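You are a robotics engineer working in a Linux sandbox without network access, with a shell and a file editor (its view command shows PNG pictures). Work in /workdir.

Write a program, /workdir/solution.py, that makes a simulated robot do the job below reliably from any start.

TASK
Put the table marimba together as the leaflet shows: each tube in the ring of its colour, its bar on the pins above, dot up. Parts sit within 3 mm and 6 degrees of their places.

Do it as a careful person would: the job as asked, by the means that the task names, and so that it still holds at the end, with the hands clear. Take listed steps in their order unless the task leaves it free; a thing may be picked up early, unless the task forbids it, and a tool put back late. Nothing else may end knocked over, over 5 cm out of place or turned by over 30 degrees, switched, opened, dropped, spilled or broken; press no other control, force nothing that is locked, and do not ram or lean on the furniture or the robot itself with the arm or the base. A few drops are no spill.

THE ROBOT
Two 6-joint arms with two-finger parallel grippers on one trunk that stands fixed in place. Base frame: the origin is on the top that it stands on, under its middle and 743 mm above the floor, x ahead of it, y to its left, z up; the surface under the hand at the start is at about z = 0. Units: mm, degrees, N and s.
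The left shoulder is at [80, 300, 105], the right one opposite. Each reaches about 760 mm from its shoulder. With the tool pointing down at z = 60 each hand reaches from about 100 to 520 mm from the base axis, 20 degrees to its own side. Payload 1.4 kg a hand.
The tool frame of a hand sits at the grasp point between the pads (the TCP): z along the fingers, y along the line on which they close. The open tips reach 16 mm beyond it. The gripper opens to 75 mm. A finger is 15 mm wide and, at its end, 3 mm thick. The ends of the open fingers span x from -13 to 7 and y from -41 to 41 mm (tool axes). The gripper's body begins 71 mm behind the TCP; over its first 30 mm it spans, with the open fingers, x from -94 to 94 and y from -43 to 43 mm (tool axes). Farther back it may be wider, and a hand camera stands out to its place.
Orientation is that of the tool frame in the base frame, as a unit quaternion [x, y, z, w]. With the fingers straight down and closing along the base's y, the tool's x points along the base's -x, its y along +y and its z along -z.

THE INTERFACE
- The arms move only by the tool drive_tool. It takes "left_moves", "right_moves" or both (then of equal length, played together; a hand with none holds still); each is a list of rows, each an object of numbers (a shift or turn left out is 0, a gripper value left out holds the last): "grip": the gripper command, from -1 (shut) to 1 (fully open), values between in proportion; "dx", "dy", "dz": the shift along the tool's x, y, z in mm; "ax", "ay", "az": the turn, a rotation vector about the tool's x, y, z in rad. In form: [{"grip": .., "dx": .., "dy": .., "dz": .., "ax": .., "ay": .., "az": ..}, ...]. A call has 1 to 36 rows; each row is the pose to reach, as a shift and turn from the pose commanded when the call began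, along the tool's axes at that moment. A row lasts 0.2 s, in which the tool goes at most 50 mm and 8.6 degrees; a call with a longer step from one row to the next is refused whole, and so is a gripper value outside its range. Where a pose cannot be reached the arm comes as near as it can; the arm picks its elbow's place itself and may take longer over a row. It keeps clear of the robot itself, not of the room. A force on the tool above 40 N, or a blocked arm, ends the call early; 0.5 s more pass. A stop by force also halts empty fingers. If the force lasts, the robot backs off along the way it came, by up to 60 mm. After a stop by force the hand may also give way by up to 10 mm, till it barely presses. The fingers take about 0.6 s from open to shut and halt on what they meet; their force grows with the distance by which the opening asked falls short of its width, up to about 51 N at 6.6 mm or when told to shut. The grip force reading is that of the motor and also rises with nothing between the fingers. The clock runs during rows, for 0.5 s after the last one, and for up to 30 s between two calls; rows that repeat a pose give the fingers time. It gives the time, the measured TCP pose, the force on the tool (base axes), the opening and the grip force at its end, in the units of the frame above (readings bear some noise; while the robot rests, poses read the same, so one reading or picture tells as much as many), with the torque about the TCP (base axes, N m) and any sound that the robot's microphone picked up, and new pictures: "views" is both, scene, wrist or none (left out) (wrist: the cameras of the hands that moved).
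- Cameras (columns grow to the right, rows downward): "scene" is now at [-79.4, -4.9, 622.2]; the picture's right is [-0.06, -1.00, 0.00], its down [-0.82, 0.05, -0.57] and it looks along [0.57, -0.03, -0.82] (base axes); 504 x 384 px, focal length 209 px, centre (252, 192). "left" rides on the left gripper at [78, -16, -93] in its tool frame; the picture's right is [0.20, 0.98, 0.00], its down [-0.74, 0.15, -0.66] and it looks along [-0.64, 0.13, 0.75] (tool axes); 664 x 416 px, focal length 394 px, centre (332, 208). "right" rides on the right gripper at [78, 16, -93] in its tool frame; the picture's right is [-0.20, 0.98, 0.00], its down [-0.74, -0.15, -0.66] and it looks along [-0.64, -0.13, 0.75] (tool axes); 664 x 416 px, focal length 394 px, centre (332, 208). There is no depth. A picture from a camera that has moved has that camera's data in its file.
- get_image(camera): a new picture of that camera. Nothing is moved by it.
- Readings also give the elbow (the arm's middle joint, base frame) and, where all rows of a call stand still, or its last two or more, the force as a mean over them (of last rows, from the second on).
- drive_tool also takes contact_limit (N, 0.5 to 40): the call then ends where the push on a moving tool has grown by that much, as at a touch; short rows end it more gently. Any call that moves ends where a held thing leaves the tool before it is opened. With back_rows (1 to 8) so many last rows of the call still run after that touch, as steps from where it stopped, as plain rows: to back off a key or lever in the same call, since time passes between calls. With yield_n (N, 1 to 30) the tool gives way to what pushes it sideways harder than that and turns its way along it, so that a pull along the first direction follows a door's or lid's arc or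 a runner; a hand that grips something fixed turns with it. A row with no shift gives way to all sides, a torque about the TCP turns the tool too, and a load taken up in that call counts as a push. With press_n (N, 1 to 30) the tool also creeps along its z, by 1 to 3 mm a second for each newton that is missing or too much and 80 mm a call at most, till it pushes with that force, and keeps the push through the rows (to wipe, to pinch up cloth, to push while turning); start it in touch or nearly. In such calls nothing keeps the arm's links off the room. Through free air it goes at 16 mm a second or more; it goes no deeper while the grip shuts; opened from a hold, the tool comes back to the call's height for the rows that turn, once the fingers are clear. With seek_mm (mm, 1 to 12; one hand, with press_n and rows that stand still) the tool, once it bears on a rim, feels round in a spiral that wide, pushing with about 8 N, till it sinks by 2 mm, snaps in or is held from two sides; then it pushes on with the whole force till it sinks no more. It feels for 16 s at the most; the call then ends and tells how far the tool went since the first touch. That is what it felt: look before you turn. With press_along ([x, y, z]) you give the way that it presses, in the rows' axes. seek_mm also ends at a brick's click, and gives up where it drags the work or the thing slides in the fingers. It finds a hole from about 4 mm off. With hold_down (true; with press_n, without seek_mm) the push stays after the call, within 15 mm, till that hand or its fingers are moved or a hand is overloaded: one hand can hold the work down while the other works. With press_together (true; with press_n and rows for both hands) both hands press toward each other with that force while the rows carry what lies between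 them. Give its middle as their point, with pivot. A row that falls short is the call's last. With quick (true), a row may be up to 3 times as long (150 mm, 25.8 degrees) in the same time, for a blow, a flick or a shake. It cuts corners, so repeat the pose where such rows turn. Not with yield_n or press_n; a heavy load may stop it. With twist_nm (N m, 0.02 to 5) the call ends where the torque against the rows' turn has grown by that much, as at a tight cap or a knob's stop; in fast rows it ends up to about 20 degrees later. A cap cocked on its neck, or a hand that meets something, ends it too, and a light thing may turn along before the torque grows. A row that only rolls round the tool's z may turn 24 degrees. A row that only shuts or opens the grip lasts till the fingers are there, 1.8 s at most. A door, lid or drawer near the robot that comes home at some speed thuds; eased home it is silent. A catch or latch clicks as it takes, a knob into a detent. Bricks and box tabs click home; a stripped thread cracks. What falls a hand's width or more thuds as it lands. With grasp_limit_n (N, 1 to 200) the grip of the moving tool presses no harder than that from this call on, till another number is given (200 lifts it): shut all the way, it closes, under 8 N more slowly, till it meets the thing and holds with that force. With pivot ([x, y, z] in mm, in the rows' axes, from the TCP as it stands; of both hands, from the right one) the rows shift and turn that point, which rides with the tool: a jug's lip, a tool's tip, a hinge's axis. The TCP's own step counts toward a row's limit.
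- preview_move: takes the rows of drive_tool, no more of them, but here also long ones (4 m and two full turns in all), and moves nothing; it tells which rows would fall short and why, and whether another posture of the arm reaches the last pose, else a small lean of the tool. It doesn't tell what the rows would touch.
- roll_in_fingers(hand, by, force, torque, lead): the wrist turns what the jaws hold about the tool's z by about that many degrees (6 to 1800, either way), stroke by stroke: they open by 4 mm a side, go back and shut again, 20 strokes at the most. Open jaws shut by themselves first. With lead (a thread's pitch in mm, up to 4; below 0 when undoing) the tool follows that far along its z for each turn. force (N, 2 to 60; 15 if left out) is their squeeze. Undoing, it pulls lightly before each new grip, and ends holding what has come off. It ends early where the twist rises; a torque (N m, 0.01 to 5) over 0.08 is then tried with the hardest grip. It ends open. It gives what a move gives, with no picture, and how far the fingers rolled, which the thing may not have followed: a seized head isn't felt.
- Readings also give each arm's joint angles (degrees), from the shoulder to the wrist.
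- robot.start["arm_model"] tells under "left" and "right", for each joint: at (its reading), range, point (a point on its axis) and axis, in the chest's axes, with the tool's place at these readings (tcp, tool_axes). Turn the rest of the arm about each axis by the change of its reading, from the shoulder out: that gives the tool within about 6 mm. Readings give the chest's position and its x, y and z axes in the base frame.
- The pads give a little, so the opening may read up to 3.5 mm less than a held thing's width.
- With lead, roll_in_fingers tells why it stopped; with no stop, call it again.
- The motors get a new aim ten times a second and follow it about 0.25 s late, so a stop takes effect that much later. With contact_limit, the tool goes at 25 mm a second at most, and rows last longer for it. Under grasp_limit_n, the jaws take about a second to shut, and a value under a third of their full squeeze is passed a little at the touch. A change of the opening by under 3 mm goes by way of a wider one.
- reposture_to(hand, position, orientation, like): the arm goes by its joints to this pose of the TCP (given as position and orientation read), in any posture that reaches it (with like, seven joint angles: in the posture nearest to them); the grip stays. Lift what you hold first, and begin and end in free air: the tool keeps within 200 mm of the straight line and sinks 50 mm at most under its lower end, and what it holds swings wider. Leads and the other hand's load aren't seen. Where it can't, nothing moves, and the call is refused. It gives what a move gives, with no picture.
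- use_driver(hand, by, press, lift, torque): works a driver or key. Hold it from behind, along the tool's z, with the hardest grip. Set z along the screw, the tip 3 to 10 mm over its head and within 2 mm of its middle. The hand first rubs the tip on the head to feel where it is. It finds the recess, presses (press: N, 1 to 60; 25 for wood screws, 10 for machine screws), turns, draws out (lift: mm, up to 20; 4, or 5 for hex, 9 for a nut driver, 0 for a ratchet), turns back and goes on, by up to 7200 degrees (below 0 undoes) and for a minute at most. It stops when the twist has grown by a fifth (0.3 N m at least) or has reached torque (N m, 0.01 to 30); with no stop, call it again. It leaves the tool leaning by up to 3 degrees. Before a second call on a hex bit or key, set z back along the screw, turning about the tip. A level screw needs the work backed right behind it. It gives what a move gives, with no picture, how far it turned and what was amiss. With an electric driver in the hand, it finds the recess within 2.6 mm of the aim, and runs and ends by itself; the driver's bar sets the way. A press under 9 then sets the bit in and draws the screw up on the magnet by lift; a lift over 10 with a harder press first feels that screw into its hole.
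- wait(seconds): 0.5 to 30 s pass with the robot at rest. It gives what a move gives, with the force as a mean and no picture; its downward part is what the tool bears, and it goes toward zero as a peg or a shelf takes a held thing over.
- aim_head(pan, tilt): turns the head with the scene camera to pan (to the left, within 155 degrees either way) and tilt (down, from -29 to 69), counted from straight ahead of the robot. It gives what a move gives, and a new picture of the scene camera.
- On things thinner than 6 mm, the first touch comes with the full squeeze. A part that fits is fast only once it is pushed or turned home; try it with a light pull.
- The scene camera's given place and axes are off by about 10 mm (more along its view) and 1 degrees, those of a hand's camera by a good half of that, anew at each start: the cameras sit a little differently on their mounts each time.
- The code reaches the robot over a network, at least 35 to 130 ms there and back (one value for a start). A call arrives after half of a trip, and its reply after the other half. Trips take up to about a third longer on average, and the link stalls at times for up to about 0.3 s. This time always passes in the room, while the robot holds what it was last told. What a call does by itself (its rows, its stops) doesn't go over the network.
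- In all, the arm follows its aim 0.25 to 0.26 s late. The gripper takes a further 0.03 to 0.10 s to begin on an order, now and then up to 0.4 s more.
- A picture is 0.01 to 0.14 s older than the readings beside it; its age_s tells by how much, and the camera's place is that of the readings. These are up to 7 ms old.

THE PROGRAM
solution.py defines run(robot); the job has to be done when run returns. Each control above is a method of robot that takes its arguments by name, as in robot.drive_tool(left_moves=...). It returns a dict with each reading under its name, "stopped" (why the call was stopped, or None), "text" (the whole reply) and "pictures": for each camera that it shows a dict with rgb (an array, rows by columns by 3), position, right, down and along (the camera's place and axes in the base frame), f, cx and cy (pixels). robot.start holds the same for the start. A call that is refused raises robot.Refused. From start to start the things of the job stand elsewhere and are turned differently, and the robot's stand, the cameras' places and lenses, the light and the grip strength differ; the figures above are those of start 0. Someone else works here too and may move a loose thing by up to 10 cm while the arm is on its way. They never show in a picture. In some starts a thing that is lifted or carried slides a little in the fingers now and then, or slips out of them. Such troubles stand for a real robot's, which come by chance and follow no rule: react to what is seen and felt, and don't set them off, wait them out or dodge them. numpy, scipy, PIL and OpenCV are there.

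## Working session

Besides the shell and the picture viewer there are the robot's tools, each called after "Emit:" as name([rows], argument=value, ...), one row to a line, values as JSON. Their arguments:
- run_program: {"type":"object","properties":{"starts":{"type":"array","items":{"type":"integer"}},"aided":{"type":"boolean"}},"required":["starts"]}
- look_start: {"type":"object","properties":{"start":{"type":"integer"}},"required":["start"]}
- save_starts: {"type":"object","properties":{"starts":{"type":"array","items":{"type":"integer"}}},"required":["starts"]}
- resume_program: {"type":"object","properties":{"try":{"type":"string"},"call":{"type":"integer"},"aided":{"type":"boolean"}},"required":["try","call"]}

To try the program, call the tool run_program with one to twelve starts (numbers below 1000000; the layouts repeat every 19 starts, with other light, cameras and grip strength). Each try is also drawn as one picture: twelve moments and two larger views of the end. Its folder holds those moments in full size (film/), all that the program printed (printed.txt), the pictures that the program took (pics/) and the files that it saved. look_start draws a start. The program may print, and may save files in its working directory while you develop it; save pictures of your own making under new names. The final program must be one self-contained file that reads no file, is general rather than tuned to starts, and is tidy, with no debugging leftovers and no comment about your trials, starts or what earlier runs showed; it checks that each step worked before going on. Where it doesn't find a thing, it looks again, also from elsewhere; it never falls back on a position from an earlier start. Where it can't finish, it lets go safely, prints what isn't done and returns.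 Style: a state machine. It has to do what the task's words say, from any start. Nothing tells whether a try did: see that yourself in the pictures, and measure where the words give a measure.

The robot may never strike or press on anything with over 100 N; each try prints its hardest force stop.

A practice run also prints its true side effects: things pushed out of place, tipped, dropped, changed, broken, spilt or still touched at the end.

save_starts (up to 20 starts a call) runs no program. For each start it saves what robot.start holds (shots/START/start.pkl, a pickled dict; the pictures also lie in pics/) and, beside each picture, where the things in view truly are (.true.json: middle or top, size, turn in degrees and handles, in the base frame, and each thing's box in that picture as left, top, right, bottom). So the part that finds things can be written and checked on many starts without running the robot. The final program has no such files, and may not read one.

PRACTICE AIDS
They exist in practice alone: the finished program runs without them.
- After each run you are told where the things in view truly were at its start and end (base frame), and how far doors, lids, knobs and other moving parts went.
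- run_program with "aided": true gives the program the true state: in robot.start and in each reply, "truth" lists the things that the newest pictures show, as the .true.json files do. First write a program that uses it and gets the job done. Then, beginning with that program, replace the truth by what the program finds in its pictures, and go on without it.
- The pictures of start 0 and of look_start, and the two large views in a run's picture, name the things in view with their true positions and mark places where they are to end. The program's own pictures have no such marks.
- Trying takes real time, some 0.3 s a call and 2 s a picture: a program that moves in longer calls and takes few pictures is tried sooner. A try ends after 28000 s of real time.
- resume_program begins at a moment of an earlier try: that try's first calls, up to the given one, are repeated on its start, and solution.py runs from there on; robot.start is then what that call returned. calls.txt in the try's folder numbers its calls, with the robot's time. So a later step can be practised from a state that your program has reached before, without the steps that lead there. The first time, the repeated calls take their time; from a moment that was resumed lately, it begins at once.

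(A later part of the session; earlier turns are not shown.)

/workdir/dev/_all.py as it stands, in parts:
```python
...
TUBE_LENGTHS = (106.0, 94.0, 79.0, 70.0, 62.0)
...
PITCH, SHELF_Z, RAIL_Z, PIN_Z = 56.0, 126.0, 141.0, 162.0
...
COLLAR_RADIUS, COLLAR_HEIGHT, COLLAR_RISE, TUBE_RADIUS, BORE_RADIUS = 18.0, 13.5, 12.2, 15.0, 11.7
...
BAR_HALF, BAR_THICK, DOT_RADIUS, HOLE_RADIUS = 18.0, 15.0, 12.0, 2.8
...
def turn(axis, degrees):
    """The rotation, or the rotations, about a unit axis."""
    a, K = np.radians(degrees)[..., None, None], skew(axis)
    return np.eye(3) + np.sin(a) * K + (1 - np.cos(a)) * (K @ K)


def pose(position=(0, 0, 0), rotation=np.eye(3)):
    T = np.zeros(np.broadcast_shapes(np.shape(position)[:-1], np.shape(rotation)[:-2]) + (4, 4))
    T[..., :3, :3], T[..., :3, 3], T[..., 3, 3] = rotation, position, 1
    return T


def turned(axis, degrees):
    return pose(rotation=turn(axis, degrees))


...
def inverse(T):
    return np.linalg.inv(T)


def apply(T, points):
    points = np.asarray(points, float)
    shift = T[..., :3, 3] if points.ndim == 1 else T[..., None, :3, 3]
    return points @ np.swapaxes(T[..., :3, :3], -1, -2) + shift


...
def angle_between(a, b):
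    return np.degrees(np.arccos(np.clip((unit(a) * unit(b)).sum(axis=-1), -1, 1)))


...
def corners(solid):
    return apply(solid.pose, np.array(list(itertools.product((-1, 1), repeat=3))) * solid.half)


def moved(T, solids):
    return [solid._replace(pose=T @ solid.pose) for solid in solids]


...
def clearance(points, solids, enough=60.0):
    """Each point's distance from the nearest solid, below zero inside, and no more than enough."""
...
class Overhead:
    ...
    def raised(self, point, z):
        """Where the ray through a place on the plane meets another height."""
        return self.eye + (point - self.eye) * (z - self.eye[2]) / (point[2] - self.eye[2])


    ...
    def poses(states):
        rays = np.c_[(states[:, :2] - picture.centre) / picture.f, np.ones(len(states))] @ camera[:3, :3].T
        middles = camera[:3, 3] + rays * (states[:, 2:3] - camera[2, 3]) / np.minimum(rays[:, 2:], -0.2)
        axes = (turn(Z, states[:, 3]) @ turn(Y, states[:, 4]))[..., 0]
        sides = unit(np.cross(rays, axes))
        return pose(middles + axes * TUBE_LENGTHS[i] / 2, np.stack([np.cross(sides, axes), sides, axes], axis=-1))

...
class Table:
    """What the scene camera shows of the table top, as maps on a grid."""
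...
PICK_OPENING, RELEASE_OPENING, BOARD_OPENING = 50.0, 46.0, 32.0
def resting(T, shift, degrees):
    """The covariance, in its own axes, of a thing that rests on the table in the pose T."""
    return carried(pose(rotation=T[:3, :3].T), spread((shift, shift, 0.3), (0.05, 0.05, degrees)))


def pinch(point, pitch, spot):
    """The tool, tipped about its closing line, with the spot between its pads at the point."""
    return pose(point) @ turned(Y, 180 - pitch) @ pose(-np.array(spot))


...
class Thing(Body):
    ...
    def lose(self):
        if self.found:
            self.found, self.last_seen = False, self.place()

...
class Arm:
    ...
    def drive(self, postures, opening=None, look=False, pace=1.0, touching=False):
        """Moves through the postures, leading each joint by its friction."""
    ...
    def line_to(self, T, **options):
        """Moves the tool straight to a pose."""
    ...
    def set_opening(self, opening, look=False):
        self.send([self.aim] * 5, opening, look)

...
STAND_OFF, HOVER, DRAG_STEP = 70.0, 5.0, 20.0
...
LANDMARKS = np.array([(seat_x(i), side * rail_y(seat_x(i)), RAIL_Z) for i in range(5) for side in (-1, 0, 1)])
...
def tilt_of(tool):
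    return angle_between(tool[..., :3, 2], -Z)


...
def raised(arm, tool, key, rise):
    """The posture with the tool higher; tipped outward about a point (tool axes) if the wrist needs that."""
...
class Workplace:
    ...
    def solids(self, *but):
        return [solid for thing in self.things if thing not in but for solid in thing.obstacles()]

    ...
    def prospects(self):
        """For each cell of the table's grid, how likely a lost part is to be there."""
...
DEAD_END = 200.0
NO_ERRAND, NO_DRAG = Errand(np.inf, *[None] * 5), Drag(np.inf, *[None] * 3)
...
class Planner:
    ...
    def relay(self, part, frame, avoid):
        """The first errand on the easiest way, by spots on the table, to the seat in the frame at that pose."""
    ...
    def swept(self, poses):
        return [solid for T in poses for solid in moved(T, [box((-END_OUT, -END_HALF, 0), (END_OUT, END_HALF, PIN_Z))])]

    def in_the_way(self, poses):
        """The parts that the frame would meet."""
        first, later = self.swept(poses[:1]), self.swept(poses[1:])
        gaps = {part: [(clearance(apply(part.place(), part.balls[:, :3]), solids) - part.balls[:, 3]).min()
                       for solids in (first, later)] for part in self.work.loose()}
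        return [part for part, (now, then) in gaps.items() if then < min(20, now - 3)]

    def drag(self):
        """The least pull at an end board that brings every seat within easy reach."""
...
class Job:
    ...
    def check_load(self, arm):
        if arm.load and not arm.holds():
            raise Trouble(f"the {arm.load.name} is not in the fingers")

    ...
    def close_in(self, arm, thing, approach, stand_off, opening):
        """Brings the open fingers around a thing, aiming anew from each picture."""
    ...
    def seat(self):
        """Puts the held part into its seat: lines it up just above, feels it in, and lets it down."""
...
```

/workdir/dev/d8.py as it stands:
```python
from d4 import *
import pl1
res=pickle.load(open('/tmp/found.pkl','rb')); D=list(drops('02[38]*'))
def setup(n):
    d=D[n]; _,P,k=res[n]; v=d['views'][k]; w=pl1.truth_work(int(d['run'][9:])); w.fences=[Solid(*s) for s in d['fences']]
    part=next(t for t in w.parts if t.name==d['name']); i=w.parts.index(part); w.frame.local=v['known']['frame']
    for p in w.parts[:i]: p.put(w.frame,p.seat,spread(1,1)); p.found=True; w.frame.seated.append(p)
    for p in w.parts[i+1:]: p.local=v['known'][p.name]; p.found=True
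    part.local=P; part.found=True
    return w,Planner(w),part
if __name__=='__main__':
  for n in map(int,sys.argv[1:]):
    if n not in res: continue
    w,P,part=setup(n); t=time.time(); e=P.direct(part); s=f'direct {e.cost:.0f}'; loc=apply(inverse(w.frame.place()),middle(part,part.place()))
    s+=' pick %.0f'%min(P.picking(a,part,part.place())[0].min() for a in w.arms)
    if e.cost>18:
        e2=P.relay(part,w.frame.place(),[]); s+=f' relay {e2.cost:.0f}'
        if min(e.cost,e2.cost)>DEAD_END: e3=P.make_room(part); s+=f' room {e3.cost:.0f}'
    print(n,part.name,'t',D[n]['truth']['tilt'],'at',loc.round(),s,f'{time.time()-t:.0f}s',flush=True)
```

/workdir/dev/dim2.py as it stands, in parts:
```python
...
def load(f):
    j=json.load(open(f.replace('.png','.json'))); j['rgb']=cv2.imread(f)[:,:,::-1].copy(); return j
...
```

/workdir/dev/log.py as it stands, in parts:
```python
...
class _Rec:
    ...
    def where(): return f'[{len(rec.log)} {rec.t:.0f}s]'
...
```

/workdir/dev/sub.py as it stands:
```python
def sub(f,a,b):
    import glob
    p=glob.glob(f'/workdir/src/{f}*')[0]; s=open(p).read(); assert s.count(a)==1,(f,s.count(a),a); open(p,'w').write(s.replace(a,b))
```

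```bash
cd /workdir/dev; cat > ed.py <<'E'
from sub import sub
sub('55','def stretch_costs(arm, tools, obstacles, opening, least_gap=4.0):\n    """How awkward each sequence of tool poses (along the first axis) is; infinite where it can\'t be done."""',
'''def stretch_costs(arm, tools, obstacles, opening, least_gap=4.0, most_askew=0.25):
    """How awkward each sequence of tool poses (along the first axis) is; infinite where it can't be done."""''')
sub('55','(askew < askew.min(initial=1) + 0.25))','(askew < most_askew))')
sub('55','''    askew = np.abs(tools[0, ..., 2, 1])
    index = np.flatnonzero((tilt_of(tools[0]) < 67) & (askew < most_askew))
''','''    index = np.flatnonzero((tilt_of(tools[0]) < 67) & (np.abs(tools[0, ..., 2, 1]) < most_askew))
''')
sub('47','''def tip_height(tool):''','''def around(axis, points, spins, depths):
    """Tool poses in the axes of a long thing: at points on its axis, from the sides, with the fingertips past it."""
    upright = turned(Y, 90.0 * axis[2])
    return np.array([pose(point) @ turned(axis, spin) @ upright @ pinch(0 * Z, pitch, (0, 0, 16 - depth)) for point, spin, pitch, depth
                     in itertools.product(points, spins, np.arange(-48, 49, 12.0), depths)])


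def tip_height(tool):''')
sub('47','''    def fallen(self, picture, camera, level):
        """Guesses at the part's pose''','''    def last_resorts(self):
        """More grasps, for a part that lies badly, in groups with the width that they take."""
        spins, body = np.arange(0, 360, 10.0), np.linspace(10 - TUBE_LENGTHS[self.index], -26, 5)[:, None] * Z
        return [(around(Z, body, spins, (6, 11)), 2 * TUBE_RADIUS), (around(Z, [-COLLAR_HEIGHT / 2 * Z], spins, (6, 11)), self.width)]

    def layings(self, spots):
        """The poses in which the part may be let go to end up at each spot, and their costs."""
        return spots[:, None] @ self.spins, 0

    def fallen(self, picture, camera, level):
        """Guesses at the part's pose''')
sub('47','''    def fallen(self, picture, camera, level):
        for index''','''    def last_resorts(self):
        points = [(x, 0, -BAR_THICK / 2) for x in np.arange(-60, 61, 15.0)]
        for roll in (0, 15, -15, 30, -30, 45, -45, 90):
            sides, corner = np.abs(turn(X, float(roll))[1, 1:]), np.abs(turn(X, float(roll))[2, 1:]) @ (BAR_HALF, -BAR_THICK / 2)
            grasps = around(X, points, (roll, roll + 180.0), np.array([4, 8]) + max(corner, 0) * (roll < 90))
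            yield np.r_[grasps, grasps @ turned(Z, 180.0)], sides @ (self.width, BAR_THICK)

    def layings(self, spots):
        leans = np.repeat(np.arange(-54, 55, 18.0), 2)
        places = spots[:, None] @ turned(X, leans) @ np.tile(self.spins, (7, 1, 1))
        places[..., 2, 3] -= apply(places, corners(self.solids[0]))[..., 2].min(axis=-1)
        return places, np.abs(leans) / 4

    def fallen(self, picture, camera, level):
        for index''')
sub('47','''    return np.array([pose(point) @ turned(axis, spin) @ upright @ pinch(0 * Z, pitch, (0, 0, 16 - depth)) for point, spin, pitch, depth
                     in itertools.product(points, spins, np.arange(-48, 49, 12.0), depths)])
''','''    tools = np.array([upright @ pinch(0 * Z, pitch, (0, 0, 16 - depth)) @ turned(Z, way)
                      for pitch in np.arange(-48, 49, 12.0) for depth in depths for way in (0.0, 180.0)])
    return (pose(points)[:, None, None] @ turned(axis, spins)[:, None] @ tools).reshape(-1, 4, 4)
''')
sub('47','''            grasps = around(X, points, (roll, roll + 180.0), np.array([4, 8]) + max(corner, 0) * (roll < 90))
            yield np.r_[grasps, grasps @ turned(Z, 180.0)], sides @ (self.width, BAR_THICK)
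''','''            depths = np.array([4, 8]) + max(corner, 0) * (roll < 90)
            yield around(X, points, (roll, roll + 180.0), depths), sides @ (self.width, BAR_THICK)
''')
sub('65','''# An errand takes a part with the tool at approach (the part's axes) to a spot on the table or, for None, its seat.
Errand = namedtuple("Errand", "cost part arm grasp approach spot")''','''# An errand takes a part to a spot on the table or, for None, to its seat. The open tool comes to approach,
# and shuts on the width, which brings it to grasp (both in the part's axes).
Errand = namedtuple("Errand", "cost part arm grasp approach opening width spot")''')
sub('65','Errand(np.inf, *[None] * 5)','Errand(np.inf, *[None] * 7)')
sub('65','''def cheapest(options):''','''def plain_errand(cost, part, arm, g, approach, spot=None):
    return Errand(cost, part, arm, part.grasps[g], approach, part.opening(approach), part.width, spot)


def cheapest(options):''')
sub('65','options.append(Errand(costs[g] + seat[g], part, arm, part.grasps[g], approaches[g], None))','options.append(plain_errand(costs[g] + seat[g], part, arm, g, approaches[g]))')
sub('65','best = Errand(costs[k, a, g], part, arms[a], part.grasps[g], picks[a][1][g], spots[k])','best = plain_errand(costs[k, a, g], part, arms[a], g, picks[a][1][g], spots[k])')
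sub('65','''            costs = stretch_costs(arm, stretch, obstacles, part.opening(slant)) + slant_cost
            for snag in self.snags:
                apart = np.linalg.norm(apply(at, self.HAND_POINTS) - apply(snag, self.HAND_POINTS), axis=-1).max(axis=-1)
                costs += 25 * np.exp(-(apart / 35) ** 2)
''','''            costs = stretch_costs(arm, stretch, obstacles, part.opening(slant)) + slant_cost + self.snag_costs(at)
''')
sub('65','''    def picking(self,''','''    def snag_costs(self, tools):
        """Costs that keep the hand away from the poses in which a grasp has failed."""
        offsets = (apply(tools, self.HAND_POINTS) - apply(snag, self.HAND_POINTS) for snag in self.snags)
        return sum(25 * np.exp(-(np.linalg.norm(offset, axis=-1).max(axis=-1) / 35) ** 2) for offset in offsets)

    def picking(self,''')
sub('65','''    def make_room(self, part):''','''    def rescue(self, part):
        """The errand that gets hold of a badly lying part in any way, with the fingers barely open."""
        options = [NO_ERRAND]
        for arm, (grasps, width) in itertools.product(self.work.arms, part.last_resorts()):
            at, opening = part.place() @ grasps, width + 9
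            stretch = np.array([at @ pose(-back * Z) for back in (0, 20, 45, STAND_OFF)] + [pose(30 * Z) @ at])
            costs = stretch_costs(arm, stretch, self.work.obstacles(arm, part), opening, 1.5, 1.0) + self.snag_costs(at)
            costs += part.looseness(grasps)
            g = costs.argmin()
            options.append(Errand(costs[g], part, arm, grasps[g], grasps[g], opening, width, None))
        return cheapest(options)

    def make_room(self, part):''')
sub('47','''    def in_seat(self):''','''    def looseness(self, grasps):
        """A cost for holding the part far from its middle, or with the very fingertips."""
        reach = apply(inverse(grasps), self.balls[:, :3].mean(axis=0))
        return (reach[:, 0] / 25) ** 2 + np.maximum(reach[:, 2], 0) / 8

    def in_seat(self):''')
sub('65','''        places = spots[:, None] @ part.spins
        at = places @ inverse(part.local)
        stretch = np.array([at, at @ pose(-40 * Z), pose(30 * Z) @ at])
        costs = stretch_costs(arm, stretch, self.work.obstacles(arm), PICK_OPENING) + costs[:, None]
''','''        places, leaning = part.layings(spots)
        at = places @ inverse(part.local)
        stretch = np.array([at, at @ pose(-40 * Z), pose(30 * Z) @ at])
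        costs = stretch_costs(arm, stretch, self.work.obstacles(arm), arm.opening + 14, most_askew=0.7) + costs[:, None] + leaning
''')
sub('70','''        else:
            self.errand = cheapest([self.errand, planner.relay(part, frame, [])])
            if self.errand.cost > DEAD_END:
                self.errand = planner.make_room(part)
        if np.isinf(self.errand.cost):
''','''        else:
            self.errand = cheapest([self.errand, planner.relay(part, frame, [])])
        for remedy in (planner.rescue, planner.make_room):
            if self.errand.cost > (2 * DEAD_END if out_of_reach else DEAD_END):
                self.errand = remedy(part)
        if np.isinf(self.errand.cost):
            part.lose()
''')
sub('70','''            self.errand = planner.relay(in_the_way[0], self.drag.poses[-1], planner.swept(self.drag.poses))
''','''            part = in_the_way[0]
            self.errand = planner.relay(part, self.drag.poses[-1], planner.swept(self.drag.poses))
''')
sub('70','work, (_, part, arm, grasp, approach, spot) = self.work, self.errand','work, (_, part, arm, grasp, approach, opening, width, spot) = self.work, self.errand')
sub('70','''        if any(not thing.found or np.linalg.norm(thing.place()[:3, 3] - T[:3, 3]) > 20 for thing, T in zip(work.things, before)):
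            return self.choose
        self.close_in(arm, part, approach, STAND_OFF, part.opening(approach))
        arm.set_opening(0)
        if abs(arm.opening + 1.5 - part.width) > 4:
            self.planner.snags.append(arm.place())
            arm.set_opening(part.opening(approach))
''','''        if not all(thing.stays_at(T) for thing, T in zip(work.things, before)):
            return self.choose
        self.close_in(arm, part, approach, STAND_OFF, opening)
        arm.set_opening(0)
        if abs(arm.opening + 1.5 - width) > 4:
            self.planner.snags.append(arm.place())
            arm.set_opening(opening)
''')
sub('47','''    def obstacles(self):
        return moved(self.place(), self.solids) if self.found else []
''','''    def stays_at(self, T):
        now = self.place()
        return self.found and np.linalg.norm(now[:3, 3] - T[:3, 3]) < 20 and angle_between(now[:3, 2], T[:3, 2]) < 8

    def obstacles(self):
        return moved(self.place(), self.solids) if self.found else []
''')
sub('70','''        self.check_load(arm)
        work.scenes.clear()
''','''        self.check_load(arm)
        work.scenes.clear()
        self.lift_clear(arm)
''')
sub('70','''    def let_go(self''','''    def lift_clear(self, arm):
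        """Lifts a load that is over the frame out of any ring, and above the pins."""
        place = arm.load.place()
        if place[2, 3] > SHELF_Z and clearance(place[:3, 3], self.work.frame.obstacles(), 130.0) < 125:
            bottom = (apply(place, arm.load.balls[:, :3])[:, 2] - arm.load.balls[:, 3]).min()
            if bottom < SHELF_Z:
                arm.line_to(pose((SHELF_Z + 5 - bottom) * Z) @ arm.place(), pace=0.5)
            if bottom < PIN_Z:
                arm.drive([raised(arm, arm.place(), apply(arm.load.local, arm.load.keys[0]), PIN_Z + 12 - max(bottom, SHELF_Z))], pace=0.5)

    def let_go(self''')
sub('70','''                bottom = apply(arm.load.place(), arm.load.keys)[:, 2].min()
                if clearance(arm.load.place()[None, :3, 3], work.frame.obstacles(), 130.0)[0] < 125 and bottom < PIN_Z:
                    arm.drive([raised(arm, arm.place(), 0 * Z, min(PIN_Z + 15 - bottom, 140))], pace=0.5)
''','''                self.lift_clear(arm)
''')
sub('70','resting(place, 3, 2), PICK_OPENING)','resting(place, 3, 2), arm.opening + 14)')
sub('70','''        points = Table.GRID[1::3, 1::3].reshape(-1, 3) + 35 * Z
        unchecked = np.ones(len(points))
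        for _ in range(14):
            weights = work.table.at(work.prospects(), points) * unchecked
''','''        points = np.r_[Table.GRID[1::3, 1::3].reshape(-1, 3) + 35 * Z, apply(work.frame.place(), LANDMARKS) + 25 * Z]
        unchecked = np.ones(len(points))
        for _ in range(14):
            weights = work.prospects(points) * unchecked
''')
sub('60','''    def prospects(self):
        """For each cell of the table's grid, how likely a lost part is to be there."""''','''    def prospects(self, points):
        """For points over the table and over the frame, how likely a lost part is to be there."""''')
sub('60','''        haunts = [np.exp(-0.5 * (np.linalg.norm((grid - part.last_seen[:3, 3])[..., :2], axis=-1) / 130) ** 2)
                  for part in self.parts if not part.found and part.last_seen is not None]
        return cv2.blur(likely * (top & near & free) * (1 + 20 * sum(haunts)), (3, 3))
''','''        haunts = sum(np.exp(-0.5 * (np.linalg.norm((points - part.last_seen[:3, 3])[:, :2], axis=1) / 130) ** 2)
                     for part in self.parts if not part.found and part.last_seen is not None)
        on_table = table.at(cv2.blur(likely * (top & near & free), (3, 3)), points)
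        return np.where(points[:, 2] > SHELF_Z, 8 * haunts, on_table * (1 + 20 * haunts))
''')
E
python ed.py; sed -i "s/        if min(e.cost,e2.cost)>DEAD_END: e3=P.make_room(part); s+=f' room {e3.cost:.0f}'/        if min(e.cost,e2.cost)>DEAD_END:\n            e3=P.rescue(part); s+=f' rescue {e3.cost:.1f}'\n            if np.isfinite(e3.cost):\n                a=e3.arm; T=part.place()@e3.grasp; part.last_seen=part.place(); part.put(a,inverse(e3.grasp),spread(1,1)); a.load=part; a.opening=e3.width-1; L=P.setting_down(a,None); s+=f' w{e3.width:.0f} tilt{tilt_of(T):.0f} down {L[:3,3].round()} t{angle_between(L[:3,2],Z):.0f} tool{tilt_of(L@e3.grasp):.0f}'/" d8.py;  echo 1 3 10 11 13 20 22 25 28 31 32 39 | OMP_NUM_THREADS=1 xargs -P 2 -n 6 python d8.py 2>&1 | sort -n
```

```text
1 orange tube t 109 at [ -97. -106.   27.] direct inf pick inf relay inf rescue 5.1 w30 tilt45 down [ 200. -230.   94.] t0 tool66 4s
3 green tube t 87 at [  -4. -114.   20.] direct inf pick inf relay inf rescue 1.4 w30 tilt21 down [ 210. -118.   19.] t87 tool3 5s
10 orange tube t 88 at [-92. -22. 143.] direct inf pick inf relay inf rescue 5.0 w30 tilt19 down [380. 366.  19.] t88 tool14 4s
11 yellow tube t 87 at [ 25. 107.  20.] direct inf pick inf relay inf rescue 5.4 w30 tilt44 down [ 259. -101.   19.] t87 tool40 4s
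13 blue tube t 54 at [102.  11. 146.] direct inf pick inf relay inf rescue 3.7 w30 tilt17 down [ 337. -388.   19.] t86 tool20 2s
20 orange tube t 88 at [  51. -283.   18.] direct inf pick inf relay inf rescue 0.7 w30 tilt4 down [ 367. -415.   19.] t88 tool2 2s
22 green tube t 73 at [ 78.  -0. 150.] direct inf pick inf relay inf rescue 2.8 w30 tilt29 down [384. 399.  19.] t87 tool15 3s
25 yellow bar t 41 at [-111. -131.   19.] direct inf pick inf relay inf rescue 3.6 w36 tilt25 down [ 270. -330.   23.] t36 tool26 3s
28 orange tube t 88 at [-164.  115.   17.] direct inf pick inf relay inf rescue 3.6 w30 tilt22 down [ 444. -113.   19.] t88 tool10 3s
31 blue tube t 86 at [142. 131.  21.] direct inf pick inf relay inf rescue 4.6 w30 tilt37 down [ 391. -159.   19.] t86 tool20 3s
32 red bar t 56 at [-283.  233.   20.] direct inf pick inf relay inf rescue 1.6 w36 tilt26 down [ 390. -220.   23.] t36 tool26 1s
39 green tube t 90 at [ 79.  -1. 143.] direct inf pick inf relay inf rescue 4.2 w30 tilt16 down [245. -96.  19.] t87 tool3 3s
```

```bash
cd /workdir; cat dev/mk.sh; dev/mk.sh dev/log.py; wc -l src/*.py solution.py; ls dev; cat dev/log.py; cat dev/e9.py
```

```text
#!/bin/bash
# usage: mk.sh extra.py ...
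cd /workdir; cat src/*.py "$@" > solution.py; python -m py_compile solution.py && wc -l solution.py
2326 solution.py
   180 src/10_geometry.py
   231 src/20_fit.py
   139 src/30_models.py
   192 src/35_detect.py
    76 src/37_table.py
    74 src/40_chain.py
    66 src/45_belief.py
   206 src/47_things.py
   171 src/50_arm.py
   113 src/55_plan.py
   181 src/60_workplace.py
   243 src/65_planner.py
   383 src/70_job.py
  2326 solution.py
  4581 total
_all.py
base.py
c1.py
cal1.py
cal2.py
calls.py
col.pkl
col1.py
crop.py
d1.py
d2.py
d3.py
d4.py
d5.py
d6.py
d7.py
d8.py
data.py
dim1.py
dim2.py
dim3.py
dim4.py
dv.py
e1.py
e10.py
e2.py
e3.py
e4.py
e5.py
e6.py
e7.py
e8.py
e9.py
ed.py
f1.py
fake.py
feas.py
feas2.py
fing1.py
fing2.py
fing3.py
grid.py
h1.py
h2.py
k1.py
k2.py
kin.py
lab.pkl
lab1.py
layouts.py
lib.py
log.py
lying.pkl
mk.sh
mont.py
p1.py
p2.py
p3.py
pl1.py
pl2.py
plot.py
r1.py
r2.py
r3.py
r4.py
r5.py
r6.py
r7.py
rp.py
s1.py
sfm1.py
sfm2.py
st1.py
st2.py
sub.py
t1.py
t2.py
t3.py
t4.py
tb1.py
tb2.py
top.py
v1.py
v2.py
v3.py
vis0.py


import pickle as _pk, time as _tm, traceback as _tb
class _Rec:
    def __init__(s, robot):
        s.r=robot; s.start=robot.start; s.Refused=robot.Refused; s.log=[]; s.truth={t['name']:t for t in robot.start.get('truth',[])}; s.t=0; s.fresh=set()
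    def __getattr__(s,name):
        def call(**kw):
            try: r=getattr(s.r,name)(**kw)
            except s.r.Refused as e:
                s.log.append((name,kw,str(e))); raise
            s.log.append((name,kw,{**r,'pictures':{c:{k:v for k,v in p.items() if k!='rgb'} for c,p in r['pictures'].items()}}))
            if r['pictures']:
                s.truth.update({t['name']:t for t in r.get('truth',[])}); s.fresh={t['name'] for t in r.get('truth',[])}
            s.t=r.get('time',s.t); s.last=r
            return r
        return call
def _tname(th): return 'marimba frame' if isinstance(th,Frame) else COLOURS[th.index]+('-collared tube' if isinstance(th,Tube) else '-dotted bar')
_LINES=[]
_print=print
def _say(*a): _LINES.append(' '.join(map(str,a)))
def _instrument(job,rec):
    def where(): return f'[{len(rec.log)} {rec.t:.0f}s]'
    def wrapstate(name):
        f=getattr(Job,name)
        def g():
            t=_tm.process_time(); _say(where(),name, *(describe() if name in('fetch',) else ()))
            try: return f(job)
            finally:
                if _tm.process_time()-t>15: _say(f'      cpu {_tm.process_time()-t:.0f}')
        g.__name__=name; setattr(job,name,g)
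    def describe():
        e=job.errand; return (e.part.name,e.arm.side,f'cost {e.cost:.1f} pitch {angle_between(e.grasp[:3,2],-Z):.0f}', 'seat' if e.spot is None else f'spot {e.spot[:2,3].round()}')
    for n in 'wake survey calibrate search choose drag_frame fetch set_down seat verify inspect recover rescue right_up'.split():
        if hasattr(Job,n): wrapstate(n)
    w=job.work; tr=w.track; cf=w.confirm
    def err(th):
        t=rec.truth.get(_tname(th))
        if not t: return ''
        c=apply(th.place(),(0,0,81 if th is w.frame else -(TUBE_LENGTHS[th.index] if isinstance(th,Tube) else 15)/2)); d=c-t['centre']
        y='' if isinstance(th,Tube) else f" yaw {wrap(yaw_of(th.place())-t['yaw']-(0 if th is w.frame else 90),180):.1f}"
        return f"err {d.round(1)}{y}"
    learn=w.belief.learn; st={}
    def l2(cam,th,fit): st['fit']=fit; return learn(cam,th,fit)
    w.belief.learn=l2
    def track(view,th,*a,**k):
        st.clear(); r=tr(view,th,*a,**k); f=st.get('fit')
        if r is not None or th is w.frame: _say('    ',where(),'track',th.name,r,f'q {f.quality:.2f} s {f.support:.0f}' if f else '',err(th))
        return r
    def confirm(view,th,*a,**k):
        st.clear(); r=cf(view,th,*a,**k); f=st.get('fit')
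        if r: _say('    ',where(),'FOUND',th.name,f'q {f.quality:.2f} s {f.support:.0f}' if f else '',err(th))
        return r
    tl=w.track_load
    def track_load(view,part):
        b=part.local; r=tl(view,part); d=np.linalg.norm(apply(part.local,(0,0,-7))-apply(b,(0,0,-7))); a=angle_between(part.local[:3,2],b[:3,2])
        if d>3 or a>3 or not r: _say('!!',where(),f'SLID {part.name} {d:.1f} mm {a:.1f} deg',r); _print(f'slid {part.name} {d:.0f}mm {a:.0f}deg',r)
        return r
    w.track=track; w.confirm=confirm; w.track_load=track_load
    g=globals()
    def p(*a):
        _say('!!',where(),*a)
        if 'is in place' not in a[0]: _print(where(),' '.join(a).replace('; the commanded pose is now the measured one','').replace('the held thing left the tool','DROP')[:130])
    g['print']=p
def run(robot):
    rec=_Rec(robot); job=Job(rec); _instrument(job,rec)
    try: job.run()
    except Exception:
        _say(_tb.format_exc()); _print(_tb.format_exc()[-900:])
    finally:
        open('trace.txt','w').write('\n'.join(_LINES)+'\n'); _pk.dump((robot.start,rec.log),open('log.pkl','wb'))

class _Dropped(BaseException): pass
def run(robot):
    rec=_Rec(robot); job=Job(rec); _instrument(job,rec); w=job.work; out=[]; rng=np.random.default_rng(int(abs(robot.start['left_position'][0])*1000))
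    plan={'t':None}; dropped=[]; loose=w.loose
    w.loose=lambda: [p for p in loose() if p not in dropped]
    for arm in w.arms:
        def mk(arm,send):
            def s2(aims,opening=None,look=False):
                if arm.load and plan['t'] is not None and len(aims)>7:
                    k=int(plan['t']*len(aims)); plan['t']=None
                    rows=[]
                    for i,step in enumerate(inverse(arm.chain.tool(arm.aim))@arm.chain.tool(np.array(aims[:k+5]))):
                        rows.append(dict(zip(("dx","dy","dz","ax","ay","az"),np.r_[step[:3,3],Rotation.from_matrix(step[:3,:3]).as_rotvec()].tolist())))
                        if i>=k: rows[-1]['grip']=0.1
                    r=rec.drive_tool(**{arm.side+'_moves':rows}); arm.read(r); arm.aim=np.array(aims[:k+5][-1]) if not r['stopped'] else arm.q.copy(); plan['from']=arm.tool(np.array(aims[min(k+1,len(aims)-1)]))[:3,3]
                    raise _Dropped()
                return send(aims,opening,look)
            return s2
        arm.send=mk(arm,arm.send)
    def record(part,arm):
        views=[]; c=plan['from']*[1,1,0]+30*Z
        for j in range(3):
            pts=c+np.r_[[0*Z],circle(0*Z,90,ANY,8).points]
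            L=job.planner.lookouts(arm,pts,np.r_[3,np.ones(8)],height=200.0)
            v=job.look_from(arm,L[3*j:]); w.track(v,w.frame); t=rec.truth.get(_tname(part))
            views.append(dict(shot=arm.shot,blind=v.picture.blind,cam=arm.camera.place(),known={th.name:th.place() for th in w.things if th.found},seated=[p.name for p in w.frame.seated]))
            if _tname(part) in rec.fresh: c=np.array(t['centre'],float)
        out.append(dict(name=part.name,views=views,truth=t,origin=plan['from'],all=dict(rec.truth),fences=[tuple(s) for s in w.fences]))
        h=TUBE_LENGTHS[part.index]/2 if isinstance(part,Tube) else BAR_LENGTHS[part.index]/2
        part.put(None,pose(t['centre']),spread(1,1)); part.found=True; ob=[cylinder(*t['centre'][:2],0,t['foot_top_z'][1],h*0.6)] if t['centre'][2]<100 else []; part.obstacles=lambda ob=ob: ob; dropped.append(part)
    state=job.wake; n=0
    try:
        for _ in range(200):
            try:
                if state==job.seat: plan['t']=rng.uniform(0.25,1.0) if rng.random()<0.9 else None
                if state==job.inspect or not w.loose(): break
                state=state()
            except _Dropped:
                arm=job.errand.arm; part=arm.load; arm.load=None; part.lose(); part.last_seen=None; record(part,arm); state=job.choose
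            except Trouble as e:
                _print(str(e)[:100]); state=job.recover; n+=1
                if n>2: break
    except Exception: _print(_tb.format_exc()[-900:])
    finally: _pk.dump(out,open('drops.pkl','wb')); open('trace.txt','w').write('\n'.join(_LINES)+'\n')
```

```bash
cd /workdir; cat src/70_job.py
```

```text
# ---------------------------------------------------------------- the job

class Job:
    """The state machine. Each state is a method that returns the next one."""

    FINGERTIPS = np.array([[0, 25, 15], [0, -25, 15]], float)
    NUDGES = np.array([(0, 0, 0), (0, 0, 0), (1, 0, 0), (-1, 0, 0), (0, 1, 0), (0, -1, 0),
                       (1, 1, 0), (-1, -1, 0), (1, -1, 0), (-1, 1, 0)]) * 2.0
    MOST_STEPS, MOST_TROUBLES = 130, 6

    def __init__(self, robot):
        self.robot, self.work = robot, Workplace(robot)
        self.planner = Planner(self.work)
        self.errand, self.drag, self.calibrated = NO_ERRAND, NO_DRAG, False

    def run(self):
        state, troubles = self.wake, 0
        for _ in range(self.MOST_STEPS):
            try:
                state = state()
            except (Trouble, self.robot.Refused) as trouble:
                print(f"{state.__name__}: {trouble}")
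                state, troubles = self.recover, troubles + 1
            if state is None:
                return
            if troubles > self.MOST_TROUBLES:
                break
        self.give_up()

    # ---- moves that the states share

    def travel(self, arm, posture, **options):
        """Takes the arm to a posture, once the other arm is out of the way."""
        self.park(self.work.other(arm))
        self.follow_path(arm, posture, **options)

    def follow_path(self, arm, posture, **options):
        path = None if np.isnan(posture).any() else self.planner.path(arm, posture)
        if path is None:
            raise Trouble(f"the {arm.side} arm has no clear way")
        arm.drive(path, **options)
        self.check_load(arm)

    def park(self, *arms):
        for arm in arms:
            if not arm.parked():
                self.follow_path(arm, arm.PARKED)

    def check_load(self, arm):
        if arm.load and not arm.holds():
            raise Trouble(f"the {arm.load.name} is not in the fingers")

    def look_from(self, arm, lookouts):
        """Goes to the first of the lookouts that has a clear way, and returns the view from there."""
        self.park(self.work.other(arm))
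        for _, posture in lookouts[:4]:
            path = self.planner.path(arm, posture)
            if path is not None:
                arm.drive(path, opening=None if arm.load else 75, look=True)
                self.check_load(arm)
                return self.work.hand_view(arm)
        raise Trouble(f"the {arm.side} arm has no place to look from")

    def look_at_frame(self, arm, around=None, **options):
        """Looks at the frame, above all at the seat of one part."""
        weights = 1 + 4 * (LANDMARKS[:, 0] == (np.nan if around is None else around.seat[0, 3]))
        points = apply(self.work.frame.place(), LANDMARKS)
        view = self.look_from(arm, self.planner.lookouts(arm, points, weights, **options))
        self.watch_load(arm, view)
        self.work.scan(view)
        return view

    def watch(self, arm, thing):
        """Fits a thing in the hand's picture, and fails if it is not there."""
        if self.work.track(self.work.hand_view(arm), thing) is False:
            thing.lose()
            raise Trouble(f"the {thing.name} is not where it was")

    def watch_load(self, arm, view):
        if arm.load and not self.work.track_load(view, arm.load):
            raise Trouble(f"the {arm.load.name} has shifted in the fingers")

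    def close_in(self, arm, thing, approach, stand_off, opening):
        """Brings the open fingers around a thing, aiming anew from each picture."""
        def goal(back):
            return thing.place() @ approach @ pose(-back * Z)

        self.travel(arm, arm.solve(goal(stand_off)), opening=opening, look=True)
        for back in (stand_off, 25):
            if back < stand_off:
                arm.settle(goal(back), self.FINGERTIPS, 2.0)
            before = goal(0)
            self.watch(arm, thing)
            if miss(before, goal(0), self.FINGERTIPS) > 25:
                raise Trouble(f"the {thing.name} has been moved")
        arm.line_to(goal(0), pace=0.6, touching=True)
        if miss(arm.place(), goal(0), self.FINGERTIPS) < 6:
            arm.settle(goal(0), self.FINGERTIPS, 1.2, 3)
        if miss(arm.place(), goal(0), self.FINGERTIPS) > 3.5:
            self.planner.snags.append(goal(0))
            raise Trouble(f"the fingers do not get around the {thing.name}")

    def back_off(self, arm, distance=60.0, **options):
        """Draws the hand back along its fingers."""
        arm.line_to(arm.place() @ pose(-15 * Z), pace=0.6, touching=True)
        arm.drive([raised(arm, arm.place() @ pose((15 - distance) * Z), 0 * Z, 0)], **options)

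    def lift_clear(self, arm):
        """Lifts a load that is over the frame out of any ring, and above the pins."""
        place = arm.load.place()
        if place[2, 3] > SHELF_Z and clearance(place[:3, 3], self.work.frame.obstacles(), 130.0) < 125:
            bottom = (apply(place, arm.load.balls[:, :3])[:, 2] - arm.load.balls[:, 3]).min()
            if bottom < SHELF_Z:
                arm.line_to(pose((SHELF_Z + 5 - bottom) * Z) @ arm.place(), pace=0.5)
            if bottom < PIN_Z:
                arm.drive([raised(arm, arm.place(), apply(arm.load.local, arm.load.keys[0]), PIN_Z + 12 - max(bottom, SHELF_Z))], pace=0.5)

    def let_go(self, arm, parent, place, covariance, opening):
        part, arm.load = arm.load, None
        part.put(parent, place, covariance)
        arm.set_opening(opening)
        self.back_off(arm, look=True)

    # ---- the states

    def wake(self):
        """Learns how the cameras sit on the hands, and folds the arms up out of the scene camera's view."""
        for arm in self.work.arms:
            if not arm.fit_fingers(arm.picture()):
                print(f"The {arm.side} camera does not show its fingers well.")
            folded = np.r_[arm.q[0], arm.PARKED[1:]]
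            arm.drive([arm.q - [0, 30, 0, 0, 0, 0], folded, arm.PARKED])
        return self.survey

    def survey(self):
        """Finds the frame, the wall and the leaflet with the scene camera."""
        work = self.work
        self.park(*work.arms)
        work.scenes.clear()
        for pan, tilt in ((0, 55), (25, 45), (-25, 45), (0, 68)):
            view = work.scene_view(pan, tilt)
            if not (work.frame.found and work.track(view, work.frame, SCENE_FIT)):
                work.find_frame(view, SCENE_FIT)
            work.map_table()
            work.fences = work.table.fences() or work.fences
            if work.frame.found and work.fences:
                return self.choose if self.calibrated else self.calibrate
        raise Trouble("the frame or the wall behind the table does not show")

    def calibrate(self):
        """Learns each arm's errors from views of the frame."""
        for arm in self.work.arms:
            for roll in ((-30, 30), (45, 110), (-110, -45)):
                self.look_at_frame(arm, roll=roll, height=190.0)
        self.calibrated = True
        return self.survey

    def search(self):
        """Looks for lost parts with the hands' cameras, first where the table's map shows wood or nothing."""
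        work = self.work
        points = np.r_[Table.GRID[1::3, 1::3].reshape(-1, 3) + 35 * Z, apply(work.frame.place(), LANDMARKS) + 25 * Z]
        unchecked = np.ones(len(points))
        for _ in range(14):
            weights = work.prospects(points) * unchecked
            best = np.argsort(-weights)[:400]
            options = {arm: self.planner.lookouts(arm, points[best], weights[best]) or [(0, None)] for arm in work.arms}
            arm = max(options, key=lambda arm: options[arm][0][0] * (1 if arm.parked() else 1.6))
            view = self.look_from(arm, options[arm])
            work.scan(view)
            work.add_to_map(view)
            if all(part.found for part in work.parts):
                return self.choose
            eye = arm.camera.place()
            seen = sharpness(eye, view.picture, points) * ~hidden(eye[:3, 3], points, work.frame.obstacles())
            unchecked *= 1 - 0.9 * np.clip(2 * seen, 0, 1)
        raise Trouble("not found: " + ", ".join(part.name for part in work.parts if not part.found))

    def choose(self):
        """Decides what comes next."""
        work, planner = self.work, self.planner
        fresh = work.scenes and all(arm.parked() for arm in work.arms)
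        if not all(thing.found for thing in work.things):
            return self.search if fresh and work.frame.found else self.survey
        if not work.loose():
            return self.inspect
        part, frame = work.loose()[0], work.frame.place()
        if part.parent is work.frame and part.in_seat():
            return self.verify
        out_of_reach = planner.reach_cost(frame) > 5
        self.errand = NO_ERRAND if out_of_reach else planner.direct(part)
        if self.errand.cost < 18:
            return self.fetch
        if not fresh:
            return self.survey
        if out_of_reach:
            self.drag = planner.drag()
            if np.isinf(self.drag.cost):
                raise Trouble("the frame can't be brought within reach")
            in_the_way = planner.in_the_way(self.drag.poses)
            if not in_the_way:
                return self.drag_frame
            part = in_the_way[0]
            self.errand = planner.relay(part, self.drag.poses[-1], planner.swept(self.drag.poses))
        else:
            self.errand = cheapest([self.errand, planner.relay(part, frame, [])])
        for remedy in (planner.rescue, planner.make_room):
            if self.errand.cost > (2 * DEAD_END if out_of_reach else DEAD_END):
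                self.errand = remedy(part)
        if np.isinf(self.errand.cost):
            part.lose()
            raise Trouble(f"no hand can take the {part.name} to its place")
        return self.fetch

    def drag_frame(self):
        """Pulls the frame nearer by an end board."""
        frame, (_, arm, grasp, poses) = self.work.frame, self.drag
        self.look_at_frame(arm, then=arm.solve(poses[0] @ grasp @ pose(-35 * Z)))
        if miss(frame.place(), poses[0], FOOTPRINT) > 15:
            return self.choose
        self.close_in(arm, frame, grasp, 35, BOARD_OPENING)
        arm.set_opening(0)
        if abs(arm.opening + 2 - (END_OUT - END_IN)) > 4:
            raise Trouble("the fingers have missed the end board")
        hold = inverse(frame.place()) @ arm.place()
        arm.drive(arm.solve(poses[1:] @ hold), pace=0.3, touching=True)
        frame.put(None, flat_pose(*apply(arm.place() @ inverse(hold), 0 * Z)[:2], 0, yaw_of(poses[-1])), resting(poses[-1], 12, 5))
        arm.line_to(arm.place(), touching=True)
        arm.set_opening(BOARD_OPENING)
        self.back_off(arm, 45)
        self.look_at_frame(arm, then=arm.q)
        return self.choose

    def fetch(self):
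        """Takes the errand's part."""
        work, (_, part, arm, grasp, approach, opening, width, spot) = self.work, self.errand
        before = [thing.place() for thing in work.things]
        points = part.place()[:3, 3] + np.r_[[0 * Z], circle(0 * Z, 70, ANY, 8).points]
        then = arm.solve(part.place() @ approach @ pose(-STAND_OFF * Z))
        work.scan(self.look_from(arm, self.planner.lookouts(arm, points, np.r_[8, np.ones(8)], then)))
        if not all(thing.stays_at(T) for thing, T in zip(work.things, before)):
            return self.choose
        self.close_in(arm, part, approach, STAND_OFF, opening)
        arm.set_opening(0)
        if abs(arm.opening + 1.5 - width) > 4:
            self.planner.snags.append(arm.place())
            arm.set_opening(opening)
            raise Trouble(f"the fingers have missed the {part.name}")
        part.last_seen = part.place()
        part.put(arm, inverse(grasp), carried(grasp, spread((2, 0.7, 2), (1.0, 0.7, 1.0))))
        arm.load = part
        arm.line_to(pose(30 * Z) @ arm.place(), pace=0.6)
        self.check_load(arm)
        work.scenes.clear()
        self.lift_clear(arm)
        return self.seat if spot is None else self.set_down

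    def set_down(self):
        """Puts the held part on the table."""
        work, arm = self.work, self.errand.arm
        part = arm.load
        work.track_load(work.hand_view(arm), part)
        place = self.planner.setting_down(arm, self.errand.spot)
        self.travel(arm, arm.solve(pose(30 * Z) @ place @ inverse(part.local)), look=True)
        work.track_load(work.hand_view(arm), part)
        keys = apply(part.local, part.keys)
        arm.settle(pose(6 * Z) @ place @ inverse(part.local), keys, 1.5)
        arm.line_to(pose(-1.5 * Z) @ place @ inverse(part.local), pace=0.3, touching=True)
        self.let_go(arm, None, place, resting(place, 3, 2), arm.opening + 14)
        self.watch(arm, part)
        return self.choose

    def seat(self):
        """Puts the held part into its seat: lines it up just above, feels it in, and lets it down."""
        work, frame, arm = self.work, self.work.frame, self.errand.arm
        part = arm.load

        def goal(height, nudge=0.0):
            return pose(height * Z + nudge) @ frame.place() @ part.seat @ spin @ inverse(part.local)

        for attempt in range(4):
            (cost,), (spin,) = self.planner.seating(arm, part, inverse(part.local)[None], frame.place())
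            if np.isinf(cost):
                return self.set_down
            above, keys = goal(part.entry + HOVER), apply(part.local, part.keys)
            rise = PIN_Z + 22 - apply(above, keys)[:, 2].min()
            self.travel(arm, raised(arm, above, keys.mean(axis=0), rise), look=True)
            view = work.hand_view(arm)
            self.watch_load(arm, view)
            seen = work.track(view, frame)
            if seen is False or seen is None and attempt == 0:
                self.look_at_frame(arm, around=part, then=arm.q, height=115.0)
            elif miss(above, goal(part.entry + HOVER), np.r_[keys, self.FINGERTIPS]) < 8:
                break
        else:
            raise Trouble(f"the seat of the {part.name} does not show")
        arm.settle(goal(part.entry + HOVER), keys, 1.5)
        for nudge in self.NUDGES:
            for n in range(4):
                view = work.hand_view(arm)
                self.watch_load(arm, view)
                self.watch(arm, frame)
                keys = apply(part.local, part.keys)
                off = miss(arm.place(), goal(part.entry + HOVER, nudge), keys)
                arm.settle(goal(part.entry + HOVER, nudge), keys, 0.6, 5)
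                if off < 3:
                    break
            arm.line_to(goal(part.entry - 9, nudge), pace=0.3, touching=True)
            if (apply(arm.place(), keys) - apply(goal(part.entry - 9), keys))[:, 2].max() < 4.5:
                break
            arm.line_to(goal(part.entry + HOVER), pace=0.5)
        else:
            raise Trouble(f"the {part.name} does not go in")
        release = part.release(inverse(part.local))
        arm.line_to(goal(release - 1, nudge), pace=0.5, touching=True)
        self.check_load(arm)
        if (apply(arm.place(), keys) - apply(goal(release), keys))[:, 2].max() > 8:
            raise Trouble(f"the {part.name} is stuck")
        self.let_go(arm, frame, part.seat @ spin, spread(1.5, 1.5), RELEASE_OPENING)
        return self.verify

    def verify(self):
        """Checks that the part sits in its seat, with more looks if the first does not show that."""
        work, part = self.work, self.work.loose()[0]
        arm = min(work.arms, key=lambda arm: np.linalg.norm(arm.place()[:3, 3] - part.place()[:3, 3]))
        for look in range(3):
            view = self.look_at_frame(arm, around=part) if look else work.hand_view(arm)
            seen = part.found and work.track(view, work.frame) and work.track(view, part)
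            if seen and part.parent is work.frame and part.in_seat():
                work.frame.seated.append(part)
                print(f"The {part.name} is in place.")
                return self.choose
        if not seen:
            part.lose()
        raise Trouble(f"the {part.name} does not sit right")

    def inspect(self):
        """Takes a last look at the bars and clears the hands away."""
        work = self.work
        view = self.look_at_frame(self.errand.arm)
        for part in work.parts[5:]:
            place = part.local
            work.frame.seated.remove(part)
            if work.track(view, part) is False or miss(part.local, place, part.keys) > 5:
                part.put(work.frame, place, spread(1.5, 1.5))
                return self.verify
            work.frame.seated.append(part)
        self.park(*work.arms)
        print("The marimba is put together.")

    def recover(self):
        """Gets the hands free and away, so that the job can go on from a new survey."""
        work = self.work
        for arm in work.arms:
            if arm.holds():
                self.errand = self.errand._replace(spot=None)
                self.lift_clear(arm)
                return self.set_down
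            if arm.load:
                arm.load.lose()
                arm.load = None
            if arm.opening < BOARD_OPENING - 3:
                arm.set_opening(BOARD_OPENING)
            if min(room_for(arm, arm.q, work.obstacles(arm), arm.opening)) < 20:
                self.back_off(arm, 45)
        return self.survey

    def give_up(self):
        """Puts down what is held, clears the hands away and tells what is left."""
        for _ in range(3):
            try:
                if self.recover() == self.set_down:
                    self.set_down()
                self.park(*self.work.arms)
                break
            except (Trouble, self.robot.Refused) as trouble:
                print(f"giving up: {trouble}")
        print("Not in place:", ", ".join(part.name for part in self.work.loose()))


def run(robot):
    Job(robot).run()
```

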